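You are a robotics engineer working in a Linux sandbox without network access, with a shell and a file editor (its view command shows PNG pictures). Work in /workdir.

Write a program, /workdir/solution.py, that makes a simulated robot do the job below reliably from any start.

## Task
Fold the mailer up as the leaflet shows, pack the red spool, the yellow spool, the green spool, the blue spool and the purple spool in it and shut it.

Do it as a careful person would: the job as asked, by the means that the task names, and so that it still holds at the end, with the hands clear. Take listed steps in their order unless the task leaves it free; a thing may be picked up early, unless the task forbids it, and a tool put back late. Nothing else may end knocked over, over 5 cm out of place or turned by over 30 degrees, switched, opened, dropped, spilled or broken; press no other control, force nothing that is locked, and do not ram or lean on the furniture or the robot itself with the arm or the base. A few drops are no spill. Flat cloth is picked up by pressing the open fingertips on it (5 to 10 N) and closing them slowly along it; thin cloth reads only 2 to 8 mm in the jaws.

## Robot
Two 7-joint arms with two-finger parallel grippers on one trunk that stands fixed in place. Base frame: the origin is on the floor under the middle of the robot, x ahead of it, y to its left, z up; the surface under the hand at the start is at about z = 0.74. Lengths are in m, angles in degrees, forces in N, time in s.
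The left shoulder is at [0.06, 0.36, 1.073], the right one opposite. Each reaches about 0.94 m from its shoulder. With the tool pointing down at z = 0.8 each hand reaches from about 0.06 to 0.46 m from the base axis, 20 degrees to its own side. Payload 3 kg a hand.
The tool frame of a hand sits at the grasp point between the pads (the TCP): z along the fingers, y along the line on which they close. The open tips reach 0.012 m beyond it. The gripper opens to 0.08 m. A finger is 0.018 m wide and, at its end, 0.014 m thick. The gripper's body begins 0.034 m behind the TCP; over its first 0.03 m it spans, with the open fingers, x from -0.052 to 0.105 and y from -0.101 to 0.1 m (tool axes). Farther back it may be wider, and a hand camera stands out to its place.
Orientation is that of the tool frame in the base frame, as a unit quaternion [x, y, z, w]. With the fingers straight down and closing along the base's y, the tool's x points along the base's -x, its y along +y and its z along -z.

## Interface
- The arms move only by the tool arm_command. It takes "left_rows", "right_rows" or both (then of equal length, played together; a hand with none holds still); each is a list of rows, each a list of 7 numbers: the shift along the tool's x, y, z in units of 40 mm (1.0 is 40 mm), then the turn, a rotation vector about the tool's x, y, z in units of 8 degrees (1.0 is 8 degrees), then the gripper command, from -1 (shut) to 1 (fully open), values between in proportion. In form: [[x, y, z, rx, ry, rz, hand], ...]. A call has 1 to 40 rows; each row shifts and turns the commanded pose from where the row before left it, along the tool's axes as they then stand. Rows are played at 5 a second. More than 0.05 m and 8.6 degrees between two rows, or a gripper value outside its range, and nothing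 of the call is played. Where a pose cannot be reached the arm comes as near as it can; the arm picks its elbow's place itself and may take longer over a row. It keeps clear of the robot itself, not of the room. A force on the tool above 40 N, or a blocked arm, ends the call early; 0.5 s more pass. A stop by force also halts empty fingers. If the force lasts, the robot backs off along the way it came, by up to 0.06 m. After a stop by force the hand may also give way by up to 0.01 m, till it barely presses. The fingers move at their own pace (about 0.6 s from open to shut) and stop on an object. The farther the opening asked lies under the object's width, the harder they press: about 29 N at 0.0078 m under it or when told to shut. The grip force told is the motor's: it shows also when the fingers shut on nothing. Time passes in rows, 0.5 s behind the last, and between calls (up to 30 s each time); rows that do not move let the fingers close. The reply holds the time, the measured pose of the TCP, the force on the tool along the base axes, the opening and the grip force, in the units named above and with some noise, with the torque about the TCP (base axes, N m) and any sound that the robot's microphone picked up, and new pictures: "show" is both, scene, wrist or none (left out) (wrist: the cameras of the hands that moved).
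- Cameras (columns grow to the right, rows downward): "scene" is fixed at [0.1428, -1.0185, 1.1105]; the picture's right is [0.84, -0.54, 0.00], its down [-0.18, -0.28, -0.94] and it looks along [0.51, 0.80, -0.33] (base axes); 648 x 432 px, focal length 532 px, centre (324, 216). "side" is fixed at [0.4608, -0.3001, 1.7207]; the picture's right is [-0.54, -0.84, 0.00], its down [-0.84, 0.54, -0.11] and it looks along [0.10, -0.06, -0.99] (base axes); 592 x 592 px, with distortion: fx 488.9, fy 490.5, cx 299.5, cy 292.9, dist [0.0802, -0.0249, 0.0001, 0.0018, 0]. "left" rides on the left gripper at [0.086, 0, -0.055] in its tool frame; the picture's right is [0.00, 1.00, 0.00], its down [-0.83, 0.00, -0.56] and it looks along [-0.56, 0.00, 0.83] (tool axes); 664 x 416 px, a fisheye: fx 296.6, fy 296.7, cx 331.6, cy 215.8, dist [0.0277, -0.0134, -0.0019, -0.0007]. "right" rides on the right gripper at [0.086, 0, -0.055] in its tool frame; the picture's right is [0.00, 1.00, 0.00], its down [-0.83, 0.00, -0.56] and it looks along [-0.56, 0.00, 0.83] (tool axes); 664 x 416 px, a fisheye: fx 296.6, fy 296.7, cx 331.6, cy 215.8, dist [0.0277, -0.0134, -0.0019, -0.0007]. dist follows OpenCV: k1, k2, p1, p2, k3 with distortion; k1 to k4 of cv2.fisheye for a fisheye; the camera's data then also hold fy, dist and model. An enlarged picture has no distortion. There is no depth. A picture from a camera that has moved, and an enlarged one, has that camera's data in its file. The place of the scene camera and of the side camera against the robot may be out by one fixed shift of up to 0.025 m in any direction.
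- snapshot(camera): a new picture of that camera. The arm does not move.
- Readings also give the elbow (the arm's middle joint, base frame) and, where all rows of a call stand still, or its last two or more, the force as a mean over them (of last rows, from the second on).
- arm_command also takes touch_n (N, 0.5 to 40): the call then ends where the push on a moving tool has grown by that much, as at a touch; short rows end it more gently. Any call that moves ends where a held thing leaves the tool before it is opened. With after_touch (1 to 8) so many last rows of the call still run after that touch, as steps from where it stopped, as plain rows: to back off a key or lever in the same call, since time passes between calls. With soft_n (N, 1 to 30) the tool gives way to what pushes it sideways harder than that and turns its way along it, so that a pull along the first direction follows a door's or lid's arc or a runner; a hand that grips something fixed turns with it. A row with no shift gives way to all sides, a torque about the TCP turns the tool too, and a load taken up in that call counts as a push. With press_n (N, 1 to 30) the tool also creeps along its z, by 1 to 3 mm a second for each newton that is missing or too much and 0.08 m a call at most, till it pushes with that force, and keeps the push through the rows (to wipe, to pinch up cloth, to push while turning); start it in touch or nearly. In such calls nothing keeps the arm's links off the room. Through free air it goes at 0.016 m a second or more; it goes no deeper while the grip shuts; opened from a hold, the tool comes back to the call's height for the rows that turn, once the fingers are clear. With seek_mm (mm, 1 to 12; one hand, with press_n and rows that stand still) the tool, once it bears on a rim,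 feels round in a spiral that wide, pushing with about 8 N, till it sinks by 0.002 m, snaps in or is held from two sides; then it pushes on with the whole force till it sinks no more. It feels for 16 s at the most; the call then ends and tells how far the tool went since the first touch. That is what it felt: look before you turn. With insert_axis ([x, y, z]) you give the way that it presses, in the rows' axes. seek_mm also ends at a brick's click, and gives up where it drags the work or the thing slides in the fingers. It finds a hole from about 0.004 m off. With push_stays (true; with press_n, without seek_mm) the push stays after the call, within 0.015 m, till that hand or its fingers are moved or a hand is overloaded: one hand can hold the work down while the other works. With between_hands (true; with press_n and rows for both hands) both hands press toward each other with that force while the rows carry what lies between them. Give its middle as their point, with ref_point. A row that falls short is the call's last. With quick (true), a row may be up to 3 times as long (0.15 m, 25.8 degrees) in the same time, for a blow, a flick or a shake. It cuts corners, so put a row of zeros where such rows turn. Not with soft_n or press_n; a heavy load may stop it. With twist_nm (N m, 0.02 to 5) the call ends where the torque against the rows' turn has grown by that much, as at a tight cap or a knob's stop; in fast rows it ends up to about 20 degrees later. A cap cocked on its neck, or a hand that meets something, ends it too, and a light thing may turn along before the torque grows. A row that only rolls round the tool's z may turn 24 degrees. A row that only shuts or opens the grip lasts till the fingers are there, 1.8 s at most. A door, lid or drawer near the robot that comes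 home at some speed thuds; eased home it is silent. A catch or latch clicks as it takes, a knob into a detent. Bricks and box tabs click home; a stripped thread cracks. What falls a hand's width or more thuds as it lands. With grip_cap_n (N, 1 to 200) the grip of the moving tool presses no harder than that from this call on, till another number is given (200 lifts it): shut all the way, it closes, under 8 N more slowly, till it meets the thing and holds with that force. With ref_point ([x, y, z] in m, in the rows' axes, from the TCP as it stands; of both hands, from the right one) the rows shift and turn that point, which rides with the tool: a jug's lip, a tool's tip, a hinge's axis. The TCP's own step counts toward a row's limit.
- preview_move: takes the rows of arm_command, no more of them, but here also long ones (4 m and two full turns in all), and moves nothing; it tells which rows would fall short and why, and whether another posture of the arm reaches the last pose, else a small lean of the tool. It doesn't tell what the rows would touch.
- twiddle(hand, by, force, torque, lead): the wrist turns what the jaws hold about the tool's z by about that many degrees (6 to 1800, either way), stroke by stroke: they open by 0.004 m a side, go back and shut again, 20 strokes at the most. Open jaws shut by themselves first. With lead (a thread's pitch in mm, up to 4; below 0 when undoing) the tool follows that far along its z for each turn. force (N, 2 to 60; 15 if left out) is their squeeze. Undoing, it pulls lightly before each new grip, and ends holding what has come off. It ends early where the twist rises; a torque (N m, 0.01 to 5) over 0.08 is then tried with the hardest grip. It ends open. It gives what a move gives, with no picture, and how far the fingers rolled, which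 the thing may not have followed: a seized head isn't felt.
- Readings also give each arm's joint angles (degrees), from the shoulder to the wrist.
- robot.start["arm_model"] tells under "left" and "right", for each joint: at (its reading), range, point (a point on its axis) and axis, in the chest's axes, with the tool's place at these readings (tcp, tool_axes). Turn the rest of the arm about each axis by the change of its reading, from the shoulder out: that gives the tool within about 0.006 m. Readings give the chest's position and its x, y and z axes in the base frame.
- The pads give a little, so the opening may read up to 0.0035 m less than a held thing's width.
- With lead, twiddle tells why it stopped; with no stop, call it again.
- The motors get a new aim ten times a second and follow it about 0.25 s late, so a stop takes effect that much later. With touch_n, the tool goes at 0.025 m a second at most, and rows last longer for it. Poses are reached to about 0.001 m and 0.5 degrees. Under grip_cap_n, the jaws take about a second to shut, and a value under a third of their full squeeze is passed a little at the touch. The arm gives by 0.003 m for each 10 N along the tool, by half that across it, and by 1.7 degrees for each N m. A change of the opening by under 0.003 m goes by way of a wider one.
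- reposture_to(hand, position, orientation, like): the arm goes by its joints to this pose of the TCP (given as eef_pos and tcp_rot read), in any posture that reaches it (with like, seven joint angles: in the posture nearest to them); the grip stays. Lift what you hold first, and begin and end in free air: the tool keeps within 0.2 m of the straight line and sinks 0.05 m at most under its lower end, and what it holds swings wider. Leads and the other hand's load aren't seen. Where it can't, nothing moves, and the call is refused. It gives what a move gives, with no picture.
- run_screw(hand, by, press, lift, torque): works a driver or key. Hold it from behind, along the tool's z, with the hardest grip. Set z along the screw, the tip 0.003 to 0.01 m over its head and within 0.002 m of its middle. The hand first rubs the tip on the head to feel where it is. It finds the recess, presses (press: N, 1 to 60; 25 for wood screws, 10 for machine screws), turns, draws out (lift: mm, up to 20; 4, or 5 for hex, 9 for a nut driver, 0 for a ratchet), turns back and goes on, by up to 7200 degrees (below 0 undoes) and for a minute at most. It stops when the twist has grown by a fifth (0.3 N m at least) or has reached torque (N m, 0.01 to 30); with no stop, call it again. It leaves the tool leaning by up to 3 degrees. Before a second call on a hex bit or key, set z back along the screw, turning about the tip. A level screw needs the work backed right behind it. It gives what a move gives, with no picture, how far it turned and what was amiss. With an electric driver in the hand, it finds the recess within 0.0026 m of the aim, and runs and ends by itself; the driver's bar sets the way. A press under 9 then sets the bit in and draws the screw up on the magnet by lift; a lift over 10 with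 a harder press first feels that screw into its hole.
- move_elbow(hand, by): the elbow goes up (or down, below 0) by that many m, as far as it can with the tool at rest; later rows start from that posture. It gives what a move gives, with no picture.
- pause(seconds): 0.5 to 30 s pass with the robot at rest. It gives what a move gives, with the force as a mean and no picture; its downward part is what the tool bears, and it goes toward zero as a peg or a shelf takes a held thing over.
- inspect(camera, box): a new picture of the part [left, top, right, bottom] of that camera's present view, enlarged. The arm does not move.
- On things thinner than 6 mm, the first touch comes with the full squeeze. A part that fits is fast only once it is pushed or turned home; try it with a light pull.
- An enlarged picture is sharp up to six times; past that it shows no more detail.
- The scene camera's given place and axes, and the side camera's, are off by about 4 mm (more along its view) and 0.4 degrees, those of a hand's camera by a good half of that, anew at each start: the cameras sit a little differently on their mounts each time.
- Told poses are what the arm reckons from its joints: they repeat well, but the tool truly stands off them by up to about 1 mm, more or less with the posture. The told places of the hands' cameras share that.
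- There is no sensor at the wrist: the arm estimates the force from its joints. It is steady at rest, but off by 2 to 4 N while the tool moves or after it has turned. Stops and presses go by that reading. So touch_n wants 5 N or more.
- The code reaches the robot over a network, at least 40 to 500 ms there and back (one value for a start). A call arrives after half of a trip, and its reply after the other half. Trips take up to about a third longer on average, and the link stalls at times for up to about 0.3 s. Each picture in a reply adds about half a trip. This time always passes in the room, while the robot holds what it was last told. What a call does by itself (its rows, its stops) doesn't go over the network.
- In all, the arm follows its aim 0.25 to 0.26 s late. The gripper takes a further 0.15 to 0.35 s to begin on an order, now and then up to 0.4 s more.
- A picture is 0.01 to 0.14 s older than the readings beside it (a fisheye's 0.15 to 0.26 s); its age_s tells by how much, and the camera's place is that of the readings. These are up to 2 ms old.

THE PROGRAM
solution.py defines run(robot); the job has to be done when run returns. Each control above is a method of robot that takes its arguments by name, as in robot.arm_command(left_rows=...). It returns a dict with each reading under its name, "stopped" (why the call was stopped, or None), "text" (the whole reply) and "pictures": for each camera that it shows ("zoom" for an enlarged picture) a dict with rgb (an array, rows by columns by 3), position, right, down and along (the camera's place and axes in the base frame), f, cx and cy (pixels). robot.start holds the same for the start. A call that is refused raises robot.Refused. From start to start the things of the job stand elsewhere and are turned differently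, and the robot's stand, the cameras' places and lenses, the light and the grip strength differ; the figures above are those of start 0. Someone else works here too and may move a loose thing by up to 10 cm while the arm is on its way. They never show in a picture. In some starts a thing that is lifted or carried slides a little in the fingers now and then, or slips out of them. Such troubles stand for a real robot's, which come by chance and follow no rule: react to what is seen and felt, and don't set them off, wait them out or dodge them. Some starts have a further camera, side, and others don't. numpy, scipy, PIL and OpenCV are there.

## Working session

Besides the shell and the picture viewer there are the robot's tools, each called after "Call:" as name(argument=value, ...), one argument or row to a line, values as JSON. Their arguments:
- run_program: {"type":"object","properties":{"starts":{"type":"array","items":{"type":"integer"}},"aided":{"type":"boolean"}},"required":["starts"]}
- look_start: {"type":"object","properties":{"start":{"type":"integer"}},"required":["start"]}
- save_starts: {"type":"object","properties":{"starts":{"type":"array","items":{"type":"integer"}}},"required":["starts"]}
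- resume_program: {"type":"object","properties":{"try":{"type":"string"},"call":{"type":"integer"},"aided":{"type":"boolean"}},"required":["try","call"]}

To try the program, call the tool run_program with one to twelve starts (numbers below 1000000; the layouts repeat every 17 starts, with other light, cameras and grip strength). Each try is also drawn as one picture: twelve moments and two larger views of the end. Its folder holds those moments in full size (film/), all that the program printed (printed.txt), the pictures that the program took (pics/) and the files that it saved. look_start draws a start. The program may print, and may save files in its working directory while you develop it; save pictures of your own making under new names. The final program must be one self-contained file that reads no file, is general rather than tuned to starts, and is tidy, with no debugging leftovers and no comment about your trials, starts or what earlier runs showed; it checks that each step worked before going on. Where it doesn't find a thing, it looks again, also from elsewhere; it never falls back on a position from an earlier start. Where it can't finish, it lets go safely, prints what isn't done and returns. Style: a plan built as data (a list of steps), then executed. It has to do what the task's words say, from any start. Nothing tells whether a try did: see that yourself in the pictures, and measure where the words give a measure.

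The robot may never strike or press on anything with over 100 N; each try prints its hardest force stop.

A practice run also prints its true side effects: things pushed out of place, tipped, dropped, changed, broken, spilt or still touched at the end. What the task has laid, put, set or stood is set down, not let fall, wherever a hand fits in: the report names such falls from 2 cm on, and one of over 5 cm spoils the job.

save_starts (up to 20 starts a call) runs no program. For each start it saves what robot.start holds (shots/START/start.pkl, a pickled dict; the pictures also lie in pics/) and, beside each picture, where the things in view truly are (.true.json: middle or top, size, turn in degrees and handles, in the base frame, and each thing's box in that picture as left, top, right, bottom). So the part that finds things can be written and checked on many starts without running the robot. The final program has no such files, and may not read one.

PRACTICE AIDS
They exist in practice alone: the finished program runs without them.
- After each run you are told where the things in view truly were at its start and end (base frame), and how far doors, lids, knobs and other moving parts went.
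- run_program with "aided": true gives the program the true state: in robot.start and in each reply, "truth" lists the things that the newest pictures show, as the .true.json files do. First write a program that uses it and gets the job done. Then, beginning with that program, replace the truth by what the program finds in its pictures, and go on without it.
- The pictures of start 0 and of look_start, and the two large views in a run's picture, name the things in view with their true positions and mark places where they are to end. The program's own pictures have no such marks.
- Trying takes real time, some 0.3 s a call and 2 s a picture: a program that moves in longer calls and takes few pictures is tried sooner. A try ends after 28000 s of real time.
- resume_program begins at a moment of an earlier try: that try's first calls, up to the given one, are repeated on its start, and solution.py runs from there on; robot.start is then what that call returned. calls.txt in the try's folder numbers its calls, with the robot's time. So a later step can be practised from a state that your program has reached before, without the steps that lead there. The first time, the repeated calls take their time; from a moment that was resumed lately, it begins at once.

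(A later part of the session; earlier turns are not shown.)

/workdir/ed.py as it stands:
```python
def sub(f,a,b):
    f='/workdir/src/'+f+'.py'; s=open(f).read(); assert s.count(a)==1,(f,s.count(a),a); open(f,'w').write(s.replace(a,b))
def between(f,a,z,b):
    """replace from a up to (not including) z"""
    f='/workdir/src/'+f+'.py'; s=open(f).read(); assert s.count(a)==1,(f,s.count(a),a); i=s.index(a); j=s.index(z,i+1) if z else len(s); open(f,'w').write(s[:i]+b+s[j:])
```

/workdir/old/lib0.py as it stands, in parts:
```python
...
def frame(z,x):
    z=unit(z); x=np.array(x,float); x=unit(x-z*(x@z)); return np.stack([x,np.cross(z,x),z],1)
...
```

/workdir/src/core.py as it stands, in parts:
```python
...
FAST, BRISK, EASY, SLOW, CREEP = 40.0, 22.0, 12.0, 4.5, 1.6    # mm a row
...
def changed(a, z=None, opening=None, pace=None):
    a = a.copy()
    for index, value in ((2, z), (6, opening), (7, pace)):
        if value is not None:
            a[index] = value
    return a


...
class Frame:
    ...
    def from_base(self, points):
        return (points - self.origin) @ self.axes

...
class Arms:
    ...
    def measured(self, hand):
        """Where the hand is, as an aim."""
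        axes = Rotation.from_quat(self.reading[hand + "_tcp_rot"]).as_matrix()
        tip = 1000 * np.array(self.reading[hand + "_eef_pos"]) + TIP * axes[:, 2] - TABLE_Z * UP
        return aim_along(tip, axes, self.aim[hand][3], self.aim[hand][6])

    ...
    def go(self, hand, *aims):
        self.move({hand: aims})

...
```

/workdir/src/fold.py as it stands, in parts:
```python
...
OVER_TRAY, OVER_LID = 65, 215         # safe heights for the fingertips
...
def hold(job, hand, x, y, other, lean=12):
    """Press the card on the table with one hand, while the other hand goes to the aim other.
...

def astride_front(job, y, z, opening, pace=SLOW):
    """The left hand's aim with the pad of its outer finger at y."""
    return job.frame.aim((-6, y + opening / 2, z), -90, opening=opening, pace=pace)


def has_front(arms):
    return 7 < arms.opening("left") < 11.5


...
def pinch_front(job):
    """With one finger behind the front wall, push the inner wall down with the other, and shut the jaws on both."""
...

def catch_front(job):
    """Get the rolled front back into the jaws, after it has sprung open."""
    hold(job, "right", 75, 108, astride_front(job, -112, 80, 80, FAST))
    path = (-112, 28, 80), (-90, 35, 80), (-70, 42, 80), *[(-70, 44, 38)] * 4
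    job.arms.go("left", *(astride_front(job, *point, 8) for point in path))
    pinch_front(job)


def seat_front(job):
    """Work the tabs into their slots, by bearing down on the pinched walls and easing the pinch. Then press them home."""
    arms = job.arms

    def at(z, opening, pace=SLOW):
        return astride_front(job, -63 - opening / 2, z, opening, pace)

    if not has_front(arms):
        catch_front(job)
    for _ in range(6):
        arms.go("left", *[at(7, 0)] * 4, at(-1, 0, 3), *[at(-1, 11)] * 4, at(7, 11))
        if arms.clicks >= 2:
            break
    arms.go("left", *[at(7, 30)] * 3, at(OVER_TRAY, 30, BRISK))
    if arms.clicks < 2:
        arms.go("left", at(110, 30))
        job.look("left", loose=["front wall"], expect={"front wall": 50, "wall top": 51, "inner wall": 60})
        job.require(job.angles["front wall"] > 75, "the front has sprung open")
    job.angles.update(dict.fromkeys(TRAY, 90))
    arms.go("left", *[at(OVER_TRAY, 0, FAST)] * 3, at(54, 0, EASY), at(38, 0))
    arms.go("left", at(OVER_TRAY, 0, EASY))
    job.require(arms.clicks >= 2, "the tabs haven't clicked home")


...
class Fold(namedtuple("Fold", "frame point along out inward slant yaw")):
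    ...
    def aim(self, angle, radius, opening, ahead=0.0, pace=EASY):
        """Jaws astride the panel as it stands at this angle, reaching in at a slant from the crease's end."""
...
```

```bash
cd /workdir && cat > /tmp/e.py <<'E'
from ed import *
between('fold','def astride_front','def has_front','''def astride_front(job, y, z, opening, pace=SLOW, lean=(0, 0)):
    """The left hand's aim with the pad of its outer finger at y and z."""
    return job.frame.aim((-6, y, z), -90, lean, opening, pace, contact=(0, -opening / 2))


''')
between('fold','def catch_front','    if arms.clicks < 2:','''def catch_front(job):
    """Get the rolled front back into the jaws, after it has sprung open."""
    path = (-112, 75, 80), (-112, 28, 80), (-90, 35, 80), (-69, 41, 80), *[(-69, 42, 38)] * 5
    aims = [astride_front(job, *point, 8, (0, -15)) for point in path]
    hold(job, "right", 75, 108, changed(aims[0], pace=FAST))
    job.arms.go("left", *aims)
    pinch_front(job)


def seat_front(job):
    """Work the tabs into their slots: the palm's edge bears on the wall while the jaws pinch and ease it by turns."""
    arms = job.arms
    if not has_front(arms):
        catch_front(job)
    y = job.frame.from_base(arms.measured("left")[:3])[1] - 1

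    def at(z, opening, pace=CREEP, lean=-10):
        return job.frame.aim((-10, y, z), -90, (lean, 0), opening, pace)

    arms.go("left", *[changed(arms.aim["left"], opening=11)] * 4, at(9, 11), at(-2, 11))
    for _ in range(8):
        arms.go("left", *[at(-2, 7)] * 5, at(-5, 7, 1), at(-2, 7), *[at(-2, 10.5)] * 4)
        if arms.clicks >= 2:
            break
    arms.go("left", *[at(4, 30, SLOW)] * 3, at(OVER_TRAY, 30, BRISK, 0))
''')
sub('fold','arms.go("left", at(110, 30))','arms.go("left", at(110, 30, FAST, 0))')
sub('fold','''    arms.go("left", *[at(OVER_TRAY, 0, FAST)] * 3, at(54, 0, EASY), at(38, 0))
    arms.go("left", at(OVER_TRAY, 0, EASY))''','''    arms.go("left", *[at(OVER_TRAY, 0, FAST, 0)] * 3, at(54, 0, EASY, 0), at(38, 0, SLOW, 0))
    arms.go("left", at(OVER_TRAY, 0, EASY, 0))''')
E
PYTHONPATH=. python3 /tmp/e.py; ./rs 055_start106 'roll the' 1 '
_rev=revive
def revive(r,s):
    job,i=_rev(r,s); job.angles.update({"front wall": 50, "wall top": 51, "inner wall": 60}); return job,i'
```

```text
resume at call 152
```

Call:
resume_program(
  try="055_start106",
  call=153,
  aided=true,
)

```text
start 106: the program ran to its end; ended at 367 s after 13 calls; force stops 0; side effects: sample box back is still touched; sample box lid is still touched; picture: runs/066_start106/film.png
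truly, at the start (base frame, m): mailer middle [0.587, -0.38, 0.741], turned -87.0 degrees; red spool middle [0.352, -0.516, 0.751], turned -60.0 degrees; mailer inside top [0.589, -0.38, 0.743], turned -87.0 degrees; yellow spool middle [0.621, -0.616, 0.751], turned -124.0 degrees; green spool middle [0.451, -0.551, 0.751], turned 124.0 degrees; blue spool middle [0.522, -0.064, 0.751], turned 173.0 degrees; purple spool middle [0.444, -0.237, 0.751], turned -148.0 degrees; mailer right front ear middle [0.502, -0.499, 0.741], turned to -0.0 degrees (shut 90.0, open 0.0); mailer inner wall middle [0.447, -0.388, 0.741], turned to 0.0 degrees (shut 90.0, open 0.0); mailer wall top middle [0.472, -0.387, 0.741], turned to -0.0 degrees (shut 90.0, open 0.0); mailer front wall middle [0.498, -0.385, 0.741], turned to -0.0 degrees (shut 90.0, open 0.0); mailer right side middle [0.594, -0.494, 0.741], turned to 0.0 degrees (shut 90.0, open 0.0); mailer left front ear middle [0.489, -0.271, 0.741], turned to -0.0 degrees (shut 90.0, open 0.0); mailer right back ear middle [0.682, -0.488, 0.741], turned to 0.0 degrees (shut 90.0, open 0.0); mailer back wall middle [0.676, -0.374, 0.741], turned to -0.0 degrees (shut 90.0, open 0.0); mailer left side middle [0.58, -0.266, 0.741], turned to 0.0 degrees (shut 90.0, open 0.0)
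truly, at the end (base frame, m): mailer middle [0.485, -0.184, 0.742], turned -92.0 degrees; red spool middle [0.352, -0.516, 0.751], turned -60.0 degrees; mailer inside top [0.487, -0.184, 0.743], turned -92.0 degrees; yellow spool middle [0.621, -0.616, 0.751], turned -124.0 degrees; green spool middle [0.451, -0.551, 0.751], turned 124.0 degrees; blue spool middle [0.53, 0.028, 0.751], turned 172.0 degrees; purple spool middle [0.424, 0.032, 0.751], turned -147.0 degrees; mailer wall top middle [0.422, -0.182, 0.787], turned to 84.5 degrees (shut 90.0, open 0.0); mailer right back ear middle [0.546, -0.253, 0.764], turned to 89.8 degrees (shut 90.0, open 0.0); mailer inner wall middle [0.426, -0.183, 0.765], turned to 94.5 degrees (shut 90.0, open 0.0); mailer front wall middle [0.418, -0.182, 0.764], turned to 89.4 degrees (shut 90.0, open 0.0); mailer back wall middle [0.574, -0.187, 0.741], turned to -0.1 degrees (shut 90.0, open 0.0); mailer left front ear middle [0.424, -0.119, 0.765], turned to 89.6 degrees (shut 90.0, open 0.0); mailer right lid wing middle [0.658, -0.293, 0.742], turned to 0.6 degrees (shut 90.0, open 0.0); mailer right front ear middle [0.42, -0.246, 0.765], turned to 89.6 degrees (shut 90.0, open 0.0); mailer lid middle [0.658, -0.19, 0.742], turned to 0.3 degrees (shut 90.0, open 0.0)
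truly, parts that move: mailer right front ear turns from 90 (shut) to 0 (open) degrees: -0 at the start, -0 to 90.6 on the way, 89.6 at the end; mailer inner wall turns from 90 (shut) to 0 (open) degrees: 0 at the start, 0 to 110.9 on the way, 94.5 at the end; mailer wall top turns from 90 (shut) to 0 (open) degrees: -0 at the start, -0 to 84.5 on the way, 84.5 at the end; mailer front wall turns from 90 (shut) to 0 (open) degrees: -0 at the start, -0 to 90.6 on the way, 89.4 at the end; mailer right side turns from 90 (shut) to 0 (open) degrees: 0 at the start, 0 to 88.3 on the way, 82.6 at the end; mailer left front ear turns from 90 (shut) to 0 (open) degrees: -0 at the start, -0 to 90.5 on the way, 89.6 at the end; mailer right back ear turns from 90 (shut) to 0 (open) degrees: 0 at the start, 0 to 89.8 on the way, 89.8 at the end; mailer back wall turns from 90 (shut) to 0 (open) degrees: -0 at the start, -0.2 to 0.9 on the way, -0.1 at the end
```

```bash
cd /workdir && ./lg 066 | cut -c1-100
```

```text
## seat the tabs 153
 .154 334s 484,-185,-1 wt51 iw60 ls83 lfe81 rs83 t0 | [-153 5 105] F[-4 2 -3] o0.0 g32 j-24 | [66 10
 look156 lr 0.88 err [0.5 1 -0.7] 484,-184,-2 fw51 wt52 iw58 ls85 lfe94 rs82 rfe94
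 .157 338s 484,-185,-1 fw50 wt51 iw60 lfe81 rfe81 t0 | [-10 -73 85] F[-5 0 -2] o80.0 g0 j-44 | [66 1
 .158 340s 484,-185,-1 fw50 wt51 iw60 lfe81 rfe81 t0 | [-10 -73 85] F[-6 1 -2] o80.0 g0 j-44 | [66 1
 .159 345s 487,-185,-2 fw84 wt44 iw56 t1 | [-9 -52 48] F[-5 -1 -3] o38.5 g1 j-46 | [65 108 5] F[6 3 
 .160 351s 486,-185,-2 wt70 iw110 t1 | [-6 -63 7] F[-1 8 -3] o9.0 g42 j-34 | [65 108 5] F[4 1 19] o0
 .161 355s 485,-184,-2 wt71 iw107 t0 | [-9 -62 7] F[-8 1 14] o11.2 g2 j-35 | [65 109 5] F[3 1 19] o0
 TEXT heard: click, click
 .162 360s 485,-184,-2 wt83 iw96 t0 | [-9 -63 5] F[-6 1 12] o10.3 g1 j-36 | [65 109 5] F[3 0 19] o0.
 .163 362s 485,-184,-2 wt83 iw96 t0 | [-10 -63 66] F[-5 3 -1] o30.2 g0 j-31 | [65 109 5] F[2 0 18] o
 .164 365s 485,-184,-2 wt84 iw95 t0 | [-9 -62 49] F[-13 -0 19] o0.0 g29 j-32 | [65 109 5] F[3 0 19] 
 .165 366s 485,-184,-2 wt84 iw94 t0 | [-10 -63 66] F[-5 2 -3] o0.0 g30 j-31 | [65 109 5] F[3 -0 19] 
```

```bash
cd /workdir && cat mk && ./mk && wc -l src/*.py solution.py
```

```text
#!/bin/sh
cd /workdir; cat src/core.py src/model.py src/eyes.py src/fold.py src/carry.py src/plan.py src/dev.py $1 > solution.py; python3 -c "exec(open('solution.py').read())"
   240 src/carry.py
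   230 src/core.py
    93 src/dev.py
   244 src/eyes.py
   357 src/fold.py
   136 src/model.py
   201 src/plan.py
  1501 solution.py
  3002 total
```

```bash
cd /workdir && cat src/core.py src/model.py
```

```text
"""Fold a flat mailer into a box, pack five spools in it and shut it.

Lengths are in mm and angles in degrees. Heights are told from the table.
"""
import re
from collections import namedtuple
from contextlib import suppress

import cv2
import numpy as np
from scipy.spatial.transform import Rotation

HANDS = ("left", "right")
OTHER = {"left": "right", "right": "left"}
SIDE = {"left": -1, "right": 1}
SHOULDER = {"left": (60, 360), "right": (60, -360)}
NEAREST, FARTHEST = 316, 783          # reach from a shoulder with the fingers down
TABLE_Z = 740.0
TIP = 12.0                            # the fingertips stand this far beyond the TCP
FINGER_HALF = 9.0                     # half a finger's width
FINGER = 14.5                         # a finger's thickness at its end
FAST, BRISK, EASY, SLOW, CREEP = 40.0, 22.0, 12.0, 4.5, 1.6    # mm a row
ACROSS, UP = np.array([1.0, 0, 0]), np.array([0, 0, 1.0])


class Trouble(Exception):
    """A step could not be done."""


# ---------------------------------------------------------------- geometry

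def cos(a):
    return np.cos(np.radians(a))


def sin(a):
    return np.sin(np.radians(a))


def wrap(a):
    return (a + 180) % 360 - 180


def unit(vectors):
    return vectors / np.maximum(np.linalg.norm(vectors, axis=-1, keepdims=True), 1e-9)


def apart(p, q):
    """Distance along the table."""
    return np.hypot(p[0] - q[0], p[1] - q[1])


def turn(vector):
    return cv2.Rodrigues(np.radians(np.array(vector, float)))[0]


def tool_axes(yaw, lean):
    """Fingers down, turned by yaw from 'camera toward the robot', the wrist leaning along lean."""
    return turn([-lean[1], lean[0], 0]) @ turn(yaw * UP) @ np.diag([-1.0, 1.0, -1.0])


def aim(tip, yaw=0.0, lean=(0.0, 0.0), opening=0.0, pace=FAST):
    """An aim for a hand: the point between its fingertips, its yaw, lean and opening, and the pace."""
    return np.array([*tip, yaw, *lean, opening, pace], float)


def aim_along(tip, axes, near_yaw, opening, pace=FAST):
    """The aim with these tool axes; of its equal yaws, the one nearest to near_yaw."""
    back = -axes[:, 2]
    lean = unit(back[:2]) * np.degrees(np.arctan2(np.hypot(*back[:2]), back[2]))
    x = turn([lean[1], -lean[0], 0]) @ axes[:, 0]
    yaw = near_yaw + wrap(np.degrees(np.arctan2(-x[1], -x[0])) - near_yaw)
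    return aim(tip, yaw, lean, opening, pace)


def changed(a, z=None, opening=None, pace=None):
    a = a.copy()
    for index, value in ((2, z), (6, opening), (7, pace)):
        if value is not None:
            a[index] = value
    return a


def tcp_of(a):
    axes = tool_axes(a[3], a[4:6])
    return a[:3] - TIP * axes[:, 2], axes


def reaches(hand, point):
    distance = apart(point, SHOULDER[hand])
    return (NEAREST < distance) & (distance < FARTHEST)


class Frame:
    """The mailer's own axes: from the middle of its floor, y toward the lid, x to the right."""

    def __init__(self, x, y, heading):
        self.pose = np.array([x, y, heading], float)
        self.heading = heading
        self.origin = np.array([x, y, 0.0])
        self.axes = turn((heading - 90) * UP)

    def to_base(self, points):
        return self.origin + np.asarray(points, float) @ self.axes.T

    def from_base(self, points):
        return (points - self.origin) @ self.axes

    def aim(self, point, yaw, lean=(0, 0), opening=0.0, pace=FAST, contact=(0, 0)):
        """The aim that puts the fingertips' point contact (told for the upright hand) at point.

        The hand's camera stands toward the mailer's front at yaw 0, and to its right at yaw 90.
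        """
        lean = self.axes[:2, :2] @ lean
        offset = turn([-lean[1], lean[0], 0]) @ self.axes @ [*contact, 0]
        return aim(self.to_base(point) - offset, self.heading + yaw, lean, opening, pace)


# ---------------------------------------------------------------- the arms

class Arms:
    """Turns lists of aims into rows, and keeps the newest readings."""

    def __init__(self, robot):
        self.robot = robot
        self.reading = dict(robot.start)
        self.clicks = 0
        self.aim = {hand: aim([0, 0, 0], 55 * SIDE[hand], opening=self.opening(hand)) for hand in HANDS}
        self.trim(*HANDS)

    def note(self, reply):
        self.reading.update(reply)
        self.clicks += reply["text"].count("click")
        return reply

    def opening(self, hand):
        return 1000 * self.reading[hand + "_opening"]

    def force(self, hand):
        return np.array(self.reading[hand + "_wrist_force"])

    def measured(self, hand):
        """Where the hand is, as an aim."""
        axes = Rotation.from_quat(self.reading[hand + "_tcp_rot"]).as_matrix()
        tip = 1000 * np.array(self.reading[hand + "_eef_pos"]) + TIP * axes[:, 2] - TABLE_Z * UP
        return aim_along(tip, axes, self.aim[hand][3], self.aim[hand][6])

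    def trim(self, *hands):
        """In free air: take the measured pose as the commanded one, which cancels drift."""
        for hand in hands:
            self.aim[hand] = self.measured(hand)

    def move(self, paths, patience=2):
        """Play {hand: [aim, ...]} together."""
        tracks = {hand: [self.aim[hand]] for hand in paths}
        for i in range(max(map(len, paths.values()), default=0)):
            goals = {hand: path[min(i, len(path) - 1)] for hand, path in paths.items()}
            count = max(self.row_count(tracks[hand][-1], goals[hand]) for hand in paths)
            for hand in paths:
                between = np.linspace(tracks[hand][-1], goals[hand], count + 1)[1:]
                tracks[hand] += [changed(a, opening=goals[hand][6]) for a in between]
        for first in range(0, max(map(len, tracks.values()), default=0) - 1, 40):
            self.play({hand: track[first:first + 41] for hand, track in tracks.items()}, patience)

    def play(self, tracks, patience):
        """One call. A fingertip that jars on the table stops it, so after a stop it is taken up again, gently."""
        aims = dict(self.aim)
        reply = self.note(self.robot.arm_command(**{hand + "_rows": self.rows(track) for hand, track in tracks.items()}))
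        if reply["stopped"]:
            self.trim(*HANDS)
            row = re.search(r"row (\d+)", reply["stopped"])
            rest = {hand: [aims[hand]] for hand in HANDS if hand not in tracks}
            if patience and row:
                rest.update({hand: track[max(int(row[1]) - 2, 0):] for hand, track in tracks.items()})
            self.move({hand: [changed(path[0], pace=SLOW), *(changed(a, pace=FAST) for a in path[1:])]
                       for hand, path in rest.items()}, max(patience - 1, 0))
            if not (patience and row):
                raise Trouble(reply["stopped"])
        elif "out of reach" in reply["text"]:
            self.trim(*tracks)
            raise Trouble("a pose is out of reach")
        else:
            self.aim.update({hand: changed(track[-1], pace=FAST) for hand, track in tracks.items()})

    def go(self, hand, *aims):
        self.move({hand: aims})

    def travel(self, goals, over):
        """Take {hand: aim} there through free air, crossing no lower than over."""
        paths = {}
        for hand, goal in goals.items():
            now = self.aim[hand]
            paths[hand] = [changed(now, z=max(over, now[2])), changed(goal, z=max(over, goal[2]), pace=FAST), goal]
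        self.move(paths)
        self.trim(*goals)

    @staticmethod
    def row_count(a, b):
        rows = max(1, np.linalg.norm(b[:3] - a[:3]) / b[7], np.linalg.norm(b[3:6] - a[3:6]) / 7.6)
        return int(np.ceil(rows - 1e-6))

    @staticmethod
    def rows(track):
        rows = []
        for a, b in zip(track, track[1:]):
            (p, axes), (q, next_axes) = tcp_of(a), tcp_of(b)
            twist = Rotation.from_matrix(axes.T @ next_axes).as_rotvec(degrees=True)
            rows.append([float(v) for v in (*axes.T @ (q - p) / 40, *twist / 8, np.clip(b[6] / 40 - 1, -1, 1))])
        return rows

    def twist(self):
        """The right forearm's roll. It goes below zero as the elbow goes out."""
        return self.reading["right_joint angles"][4]

    def reposture(self, like):
        """Bring the right arm as near to these joint angles as it gets with its hand where it is."""
        self.note(self.robot.reposture_to(hand="right", position=self.reading["right_eef_pos"],
                                          orientation=self.reading["right_tcp_rot"], like=like))
        self.trim("right")

    def feel_table(self, aims):
        """Take {hand: aim} down till the fingertips touch the table, and tell at what height each hand finds it."""
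        self.travel({hand: changed(a, z=4, pace=BRISK) for hand, a in aims.items()}, 0)
        self.move({hand: [changed(a, z=-2.2, pace=CREEP)] for hand, a in aims.items()})
        levels = {hand: self.measured(hand)[2] for hand in aims}
        return {hand: level if level > -1.4 else 0.3 for hand, level in levels.items()}    # else it is past the edge

    def wait(self, seconds):
        self.note(self.robot.pause(seconds=seconds))


# ---------------------------------------------------------------- the mailer's shape

CARD = 2.8            # its thickness
Panel = namedtuple("Panel", "parent crease out outline")    # in the flat blank, in the mailer's axes


def mirrored(*right_half):
    return [*right_half, *((-x, y) for x, y in reversed(right_half))]


def side_panels(hand):
    s, side = SIDE[hand], hand + " side"
    panels = {
        "side": ("floor", (91.5, 0), (1, 0), [(91.5, -63.2), (136.5, -63.2), (136.5, 63.2), (91.5, 63.2)]),
        "back ear": (side, (0, 63.2), (0, 1), [(94.6, 63.2), (134.7, 63.2), (134.7, 95.5), (125, 115), (94.6, 115)]),
        "front ear": (side, (0, -63.2), (0, -1),
                      [(94.6, -122.6), (125, -122.6), (134.7, -102.5), (134.7, -63.2), (94.6, -63.2)]),
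        "wing": ("lid", (87, 0), (1, 0), [(87, 117.5), (95, 119), (110, 134), (124.3, 158), (124.3, 213), (87, 227)]),
    }
    return {f"{hand} {name}": Panel(parent, *(np.multiply(points, (s, 1)) for points in shape))
            for name, (parent, *shape) in panels.items()}


PANELS = {
    "floor": Panel(None, None, None, mirrored((91.5, -66.5), (91.5, 66.5))),
    "front wall": Panel("floor", (0, -66.5), (0, -1), mirrored((93, -111.6), (93, -66.5))),
    "wall top": Panel("front wall", (0, -111.6), (0, -1), mirrored((88.5, -118.5), (88.5, -111.6))),
    "inner wall": Panel("wall top", (0, -118.5), (0, -1),
                        mirrored((33, -162), (34, -165), (67, -165), (68, -162), (86, -162), (88.5, -118.5))),
    "back wall": Panel("floor", (0, 66.5), (0, 1), mirrored((93, 66.5), (93, 112))),
    "lid": Panel("back wall", (0, 112), (0, 1), mirrored((87, 112), (87, 235))),
    "flap": Panel("lid", (0, 235), (0, 1), mirrored((82.5, 235), (71, 271))),
    **side_panels("left"),
    **side_panels("right"),
}
MIDDLE = np.array([0, 53.0, 0])       # of the flat blank

SLOTS = [[(s * 32, -58.5), (s * 68.5, -58.5), (s * 68.5, -62.7), (s * 32, -62.7)] for s in (-1, 1)]
CREASES = list(PANELS)[1:]
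FINE = 4              # cells to the mm in the blank's map


def blank_map():
    """Which panel lies where in the flat blank (counted from 1), from (-140, -170) on."""
    cells = np.zeros((445 * FINE, 280 * FINE), np.uint8)
    outlines = [*enumerate((panel.outline for panel in PANELS.values()), 1), *((0, slot) for slot in SLOTS)]
    for number, outline in outlines:
        cv2.fillPoly(cells, [np.int32(np.round(np.add(outline, (140, 170)) * FINE))], number)
    return cells


def edge_marks(spacing=6):
    """Points along all edges of the flat panels, on both faces: panel, place, and the edge's direction."""
    marks = []
    for index, outline in [*enumerate(panel.outline for panel in PANELS.values()), *((0, slot) for slot in SLOTS)]:
        for p, q in zip(np.array(outline), np.roll(outline, -1, 0)):
            count = int(apart(p, q) / spacing)
            marks += [(index, *(p + (q - p) * (i + 0.5) / count), z, *unit(q - p), 0)
                      for i in range(count) for z in (0, CARD)]
    marks = np.array(marks)
    return marks[:, 0].astype(int), marks[:, 1:4], marks[:, 4:]


BLANK_MAP = blank_map()
MARK_PANEL, MARK_PLACE, MARK_ALONG = edge_marks()
DOTS = 7 * np.argwhere(BLANK_MAP.T[::7 * FINE, ::7 * FINE, None])    # points all over the panels
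DOT_PANEL, DOT_PLACE = BLANK_MAP[DOTS[:, 1] * FINE, DOTS[:, 0] * FINE] - 1, DOTS - (140, 170, -CARD / 2)


class Shape:
    """The mailer in space, for a state: x, y, heading and the angles of its creases."""

    def __init__(self, state):
        frame = Frame(*state[:3])
        placed = {"floor": (frame.axes, frame.origin)}
        for name, angle in zip(CREASES, state[3:]):
            parent, crease, out, _ = PANELS[name]
            (axes, origin), hinge = placed[parent], np.array([*crease, CARD / 2])
            folded = axes @ turn([angle * out[1], -angle * out[0], 0])
            placed[name] = folded, origin + (axes - folded) @ hinge
        self.axes, self.origins = map(np.array, zip(*placed.values()))
        self.marks = np.einsum("nij,nj->ni", self.axes[MARK_PANEL], MARK_PLACE) + self.origins[MARK_PANEL]

    def at(self, panel, points):
        index = list(PANELS).index(panel)
        return self.origins[index] + np.asarray(points) @ self.axes[index].T

    def dots(self):
        return np.einsum("nij,nj->ni", self.axes[DOT_PANEL], DOT_PLACE) + self.origins[DOT_PANEL]

    def directions(self):
        return np.einsum("nij,nj->ni", self.axes[MARK_PANEL], MARK_ALONG)

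    def depth(self, eye, points):
        """How far it is from the eye to the card, in the direction of each point."""
        rays, nearest = unit(points - eye), np.full(len(points), np.inf)
        for number, (axes, origin) in enumerate(zip(self.axes, self.origins), 1):
            start, ways = (eye - origin) @ axes, rays @ axes
            for face in (0, CARD):
                far = (face - start[2]) / (ways[:, 2] + 1e-12)
                column = np.clip((start[0] + far * ways[:, 0] + 140) * FINE + 0.5, 0, 280 * FINE - 1).astype(int)
                row = np.clip((start[1] + far * ways[:, 1] + 170) * FINE + 0.5, 0, 445 * FINE - 1).astype(int)
                nearest = np.where((BLANK_MAP[row, column] == number) & (0 < far) & (far < nearest), far, nearest)
        return nearest


# ---------------------------------------------------------------- the table

CELL = 4
GRID = np.stack(np.mgrid[200:1000:CELL, -820:300:CELL, 0:1], -1)[:, :, 0].astype(float)
BLANK = mirrored((88, -165), (135, -122), (137, 115), (125, 213), (71, 271))    # a line round the flat blank


def cell_of(points):
    cells = np.round((points[..., :2] - GRID[0, 0, :2]) / CELL)
    return tuple(np.clip(cells, 0, np.subtract(GRID.shape[:2], 1)).astype(int).T)


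def cover(frame, *outlines):
    """The table's cells under these outlines, which are told in the mailer's axes."""
    cells = np.zeros(GRID.shape[:2], np.uint8)
    for outline in outlines:
        corners = (frame.to_base([(x, y, 0) for x, y in outline]) - GRID[0, 0]) / CELL
        cv2.fillPoly(cells, [np.int32(corners[:, 1::-1].round())], 1)
    return cells > 0


def room_from(cells):
    """For each of the table's cells, how far it is from these."""
    return cv2.distanceTransform(np.uint8(~cells), cv2.DIST_L2, 5) * CELL


def distance_from(point):
    return apart(np.moveaxis(GRID, -1, 0), point)
```

```bash
cd /workdir && cat src/eyes.py
```

```text
# ---------------------------------------------------------------- seeing

# Tints, as (log red/green, log green/blue) against that of the table's wood.
TINTS = {"wood": (0, 0), "grey": (-0.17, -0.27), "red": (0.38, -0.25), "yellow": (-0.03, 0.19),
         "green": (-0.33, -0.18), "blue": (-0.25, -0.51), "purple": (-0.01, -0.5)}
KINDS = list(TINTS)
SPOOL_TOP = 23
# The gripper's parts besides its fingers, as boxes in its tool axes: body, plug, camera, wrist.
HAND_BOXES = [((-30, -104, -100), (30, 104, -30)), ((-56, -36, -85), (-28, 36, -42)),
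              ((40, -24, -95), (110, 24, -38)), ((-65, -65, -330), (65, 65, -100))]


class View:
    """A hand camera's picture, with the places of that camera and of the two hands."""

    def __init__(self, hand, picture, hands, wood=None):
        self.hand, self.picture, self.hands = hand, picture, hands
        rgb = np.float32(picture["rgb"])
        self.light = cv2.GaussianBlur(rgb.min(2), (0, 0), 0.7)
        linear = cv2.GaussianBlur(rgb, (0, 0), 1.3) ** 2
        flare = 0.6 * np.percentile(linear[:, 100:560].min(2), 0.1)
        tint = -np.diff(np.log(np.maximum(linear - flare, 0) + 100), axis=2) / 2
        middle = tint[20:280:3, 120:540:3].reshape(-1, 2)
        warm = middle.sum(1) > np.percentile(middle.sum(1), 85) - 0.2
        self.wood = np.median(middle[warm], 0) if wood is None else wood
        self.kind = np.int8(np.argmin([np.sum((tint - np.float32(self.wood + t)) ** 2, 2) for t in TINTS.values()], 0))
        self.kind[self.light > 165] = KINDS.index("grey")    # glare has no tint
        self.mount(np.zeros(6))

    def mount(self, error):
        """Set the camera's place, given its shift and turn on its mount."""
        told = np.c_[self.picture["right"], self.picture["down"], self.picture["along"]]
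        self.eye = 1000 * np.array(self.picture["position"]) - TABLE_Z * UP + told @ error[:3]
        self.axes = told @ turn(error[3:])

    def project(self, points):
        lens, seen = self.picture, (points - self.eye) @ self.axes
        off = np.hypot(seen[..., 0], seen[..., 1]) + 1e-9
        angle = np.minimum(np.arctan2(off, seen[..., 2]), 1.5)
        bent = angle * np.polyval([*lens["dist"][::-1], 1], angle ** 2)
        return seen[..., :2] * (bent / off)[..., None] * (lens["f"], lens["fy"]) + (lens["cx"], lens["cy"])

    def frames(self, pixels, margin=6):
        """Whether these pixels lie in the picture and in the fisheye's circle."""
        lens, height = self.picture, len(self.light)
        inside = np.hypot(pixels[..., 0] - lens["cx"], pixels[..., 1] - lens["cy"]) < lens["cx"] - 8 - margin
        return inside & (pixels[..., 1] > margin) & (pixels[..., 1] < height - margin)

    def light_at(self, pixels):
        return cv2.remap(self.light, np.float32(pixels), None, cv2.INTER_LINEAR, borderMode=cv2.BORDER_REPLICATE)

    def kinds_at(self, points):
        """The number of the tint that the picture has at each of the points; -1 outside it."""
        pixels = self.project(points)
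        framed = self.frames(pixels, 2)
        column, row = np.moveaxis((pixels * framed[..., None] + 0.5).astype(int), -1, 0)
        return np.where(framed, self.kind[row, column], -1)

    def shows(self, points, kind):
        return self.kinds_at(points) == KINDS.index(kind)

    def hidden(self, points):
        """Whether a hand stands between the camera and each of the points."""
        hidden = np.zeros(len(points), bool)
        for hand, pose in self.hands.items():
            (tcp, axes), gap = tcp_of(pose), pose[6] / 2
            boxes = [((-11, s * (gap - 2), back), (11, s * (gap + thick), front))
                     for s in (-1, 1) for thick, back, front in ((17, -8, 14), (27, -36, -8))]
            start, ways = (self.eye - tcp) @ axes, (points - self.eye) @ axes + 1e-9
            for box in boxes + HAND_BOXES[:1 if hand == self.hand else None]:
                crossings = (np.array(box)[:, None] - start) / ways
                hidden |= np.maximum(crossings.min(0).max(1), 0) < np.minimum(crossings.max(0).min(1), 1)
        return hidden


Edges = namedtuple("Edges", "marks across pixels offsets noise")


def find_edges(view, shape, reach):
    """Seek the card's outline within reach mm of where the shape has it.

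    Gives the marks on that outline, and for each the way across it in the picture, where it was found,
    how many pixels off that is (infinite for none), and how many pixels off it may well be.
    """
    marks = np.flatnonzero(view.frames(view.project(shape.marks)))
    points = shape.marks[marks]
    far = np.linalg.norm(points - view.eye, axis=1)
    pixel = far / view.picture["f"]
    out = unit(np.cross(points - view.eye, shape.directions()[marks]))
    depths = np.array([shape.depth(view.eye, points + s * 0.4 * out) for s in (-1, 1)])
    out[depths[0] > depths[1]] *= -1
    keep = np.flatnonzero((abs(depths.min(0) - far) < 8) & np.isinf(depths.max(0)))
    keep = keep[np.isinf(shape.depth(view.eye, (points + 3.5 * pixel[:, None] * out)[keep])) & ~view.hidden(points[keep])]
    marks, points, out, pixel = marks[keep], points[keep], out[keep], pixel[keep]
    pixels = view.project(points)
    across = unit(view.project(points + out) - pixels)
    if not len(marks):
        return Edges(marks, across, pixels, pixel, pixel)

    limit = np.clip(reach / pixel, 2.5, 24)[:, None]
    steps = np.arange(-27, 27.1, 0.5)
    light = view.light_at(pixels[:, None] + steps[:, None] * across[:, None])
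    drop = np.roll(light, 2, 1) - np.roll(light, -2, 1)
    contrast = np.log((np.roll(light, 5, 1) + 8) / (np.roll(light, -5, 1) + 8))
    before, after = np.roll(drop, 1, 1), np.roll(drop, -1, 1)
    peaks = (drop >= before) & (drop > after) & (abs(steps) <= limit) & (contrast > 0.25)
    best = np.arange(len(marks)), np.argmax(peaks * drop / (1 + (steps / limit) ** 2), 1)
    offsets = steps[best[1]] + 0.25 * (after - before)[best] / np.maximum(2 * drop - before - after, 1e-6)[best]
    offsets = np.where(peaks[best], offsets, 0)
    return Edges(marks, across, pixels + offsets[:, None] * across, np.where(peaks[best], offsets, np.inf),
                 np.hypot(0.5, 0.4 / pixel))


def fit(views, state, mounts, doubt, mount_doubt=0.0):
    """Fit the mailer's state, and the cameras' mounts, to the outlines in these views.

    doubt tells how far off each number of the state may be. Also gives the share of the outline that was found.
    """
    prior = np.r_[state, mounts["left"], mounts["right"]]
    doubt = np.r_[doubt, np.tile(np.multiply(mount_doubt, (2, 2, 3, 0.3, 0.3, 0.3)), 2)]
    guess, nudges = prior.copy(), np.diag(doubt)[doubt > 0]

    def unpack(numbers):
        errors = dict(zip(HANDS, numbers[-12:].reshape(2, 6)))
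        for view in views:
            view.mount(errors[view.hand])
        return numbers[:-12], errors

    def misses(numbers):
        marks = Shape(unpack(numbers)[0]).marks
        return np.concatenate([np.sum((e.pixels - view.project(marks[e.marks])) * e.across, 1) / e.noise
                               for view, e in zip(views, edges)])

    for reach in (10, 7, 4, 2.5, 2):
        shape = Shape(unpack(guess)[0])
        edges = [find_edges(view, shape, reach) for view in views]
        found, miss = np.concatenate([np.isfinite(e.offsets) for e in edges]), misses(guess)
        slopes = np.array([(miss - misses(guess + 0.01 * nudge)) / 0.01 for nudge in nudges]).T
        gone, step = (guess - prior)[doubt > 0] / doubt[doubt > 0], np.zeros(len(nudges))
        for tolerance in (reach * 1.5, reach, reach / 2, reach / 2):
            weighted = slopes.T * found / (1 + ((miss - slopes @ step) / tolerance) ** 2) / 6
            step = np.linalg.solve(weighted @ slopes + np.eye(len(step)), weighted @ miss - gone)
        guess += step @ nudges
    agreement = np.sum(found & (abs(misses(guess)) < 2.5)) / max(len(found), 30)
    return *unpack(guess), agreement


def scan(views, state, crease, cluttered):
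    """The state with this crease at the angle that best tells where card hides the bare table."""
    index = 3 + CREASES.index(crease)
    trials = np.tile(state, (14, 1))
    trials[1:, index] = range(0, 121, 10)
    shapes = [Shape(trial) for trial in trials]
    dots = np.array([shape.dots() for shape in shapes])
    probes = dots[1:, np.ptp(dots, axis=0).max(1) > 10].reshape(-1, 3)
    probes = probes[::len(probes) // 900 + 1]
    wrong = 0
    for view in views:
        backdrops = view.eye + (probes - view.eye) * view.eye[2] / np.maximum(view.eye[2] - probes[:, 2:], 1)
        seen = probes[view.frames(view.project(probes)) & ~view.hidden(probes) & ~cluttered[cell_of(backdrops)]]
        card = view.shows(seen, "grey")
        wrong += np.array([np.sum(np.isfinite(shape.depth(view.eye, seen)) != card) for shape in shapes])
    wrong[0] -= 0.04 * len(probes)
    return trials[np.argmin(wrong)]


def trace_ear(view, state, ear):
    """An ear's angle, from its cut top edge, which shows as a dark line over the card."""
    edge = MARK_PLACE[(MARK_PANEL == list(PANELS).index(ear)) & (abs(MARK_PLACE[:, 0]) > 125) & (MARK_PLACE[:, 2] == 0)]
    comb = edge + np.arange(-6, 10)[:, None, None] * UP
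    trial, angles, darkness = state.copy(), range(0, 131, 2), []
    for trial[3 + CREASES.index(ear)] in angles:
        light = view.light_at(view.project(Shape(trial).at(ear, comb)))
        darkness.append((np.minimum(light[:-8], light[8:]) - light[4:-4]).mean(1).max())
    return angles[np.argmax(darkness)] if max(darkness) > 15 else 0


def search(views, state, span):
    """The poses within span of the state's at which the mailer best covers card, with bare wood round it."""
    frame, shape = Frame(*state[:3]), Shape(state)
    inside = frame.from_base(shape.dots()[::13])
    cells = np.stack(np.mgrid[-200:200:12, -220:320:12, 0:1], -1).reshape(-1, 3)
    gap = np.linalg.norm(cells[:, None] - frame.from_base(shape.marks[::4]), axis=2).min(1)
    around = cells[(gap > 6) & (gap < 30)][::2]
    outside = [around[np.isinf(shape.depth(view.eye, frame.to_base(around)))] for view in views]

    def merit(poses):
        def placed(points):
            c, s = cos(poses[:, 2:] - 90), sin(poses[:, 2:] - 90)
            x, y, z = points.T
            return np.stack([poses[:, :1] + c * x - s * y, poses[:, 1:2] + s * x + c * y, 0 * c + z], -1)

        return sum(view.shows(placed(inside), "grey").sum(1) - view.shows(placed(ring), "grey").sum(1)
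                   for view, ring in zip(views, outside))

    def lattice(middle, half, step):
        axes = [m + s * np.arange(-(h // s), h // s + 1) for m, h, s in zip(middle, half, step)]
        return np.stack(np.meshgrid(*axes), -1).reshape(-1, 3)

    coarse = np.array([30, 30, 15])
    poses = lattice(state[:3], span, coarse)
    merits, best = merit(poses).astype(float), []
    for _ in range(4):
        pose = poses[np.argmax(merits)]
        merits[(np.hypot(*(poses - pose)[:, :2].T) < 70) & (abs(wrap(poses[:, 2] - pose[2])) < 40)] = -np.inf
        for part in (2, 4, 8):
            near = lattice(pose, 2 * coarse / part, coarse / part)
            pose = near[np.argmax(merit(near))]
        best.append(pose)
    return best


def ring(inner, outer):
    """A filter that takes the mean between these radii."""
    radius = np.hypot(*np.mgrid[-36:37, -36:37])
    between = (inner <= radius) & (radius <= outer)
    return np.float32(between / between.sum())


def find_spools(views):
    """Where the spools stand, of those that are seen: each is a pale, hollow core in a disc of its colour."""
    sightings = []
    for view in views:
        reach = int(1.4 * view.eye[2])
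        tops = np.stack(np.mgrid[-reach:reach, -reach:reach, 0:1], -1)[:, :, 0] + (*view.eye[:2], SPOOL_TOP)
        light, kinds = np.log(view.light_at(view.project(tops)) + 8), view.kinds_at(tops)
        core = np.minimum(cv2.filter2D(light, -1, ring(3.5, 6) - ring(9, 15)),
                          cv2.filter2D(light, -1, ring(3.5, 6) - ring(0, 1.5)) + 0.12)
        for colour in PLACES:
            disc = cv2.filter2D(np.float32(kinds == KINDS.index(colour)), -1, ring(10, 16) - ring(30, 36) - ring(0, 4) / 2)
            likeness = (core + 0.1) * np.maximum(disc, 0)
            top = tops.reshape(-1, 3)[np.argmax(likeness)]
            if likeness.max() > 0.145:
                sightings.append((likeness.max() - apart(top, view.eye) / view.eye[2] / 5, colour, *top[:2]))
    return {colour: np.array(place) for _, colour, *place in sorted(sightings)}


def find_clutter(views, known):
    """The table's cells that aren't seen to be bare, leaving out the known ones and small stains."""
    bare = known | np.all([np.any([view.shows(GRID + z * UP, "wood") for view in views], 0) for z in (0, 28)], 0)
    block = cv2.getStructuringElement(cv2.MORPH_ELLIPSE, (11, 11))
    return cv2.morphologyEx(cv2.medianBlur(np.uint8(~bare), 5), cv2.MORPH_OPEN, block) > 0
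```

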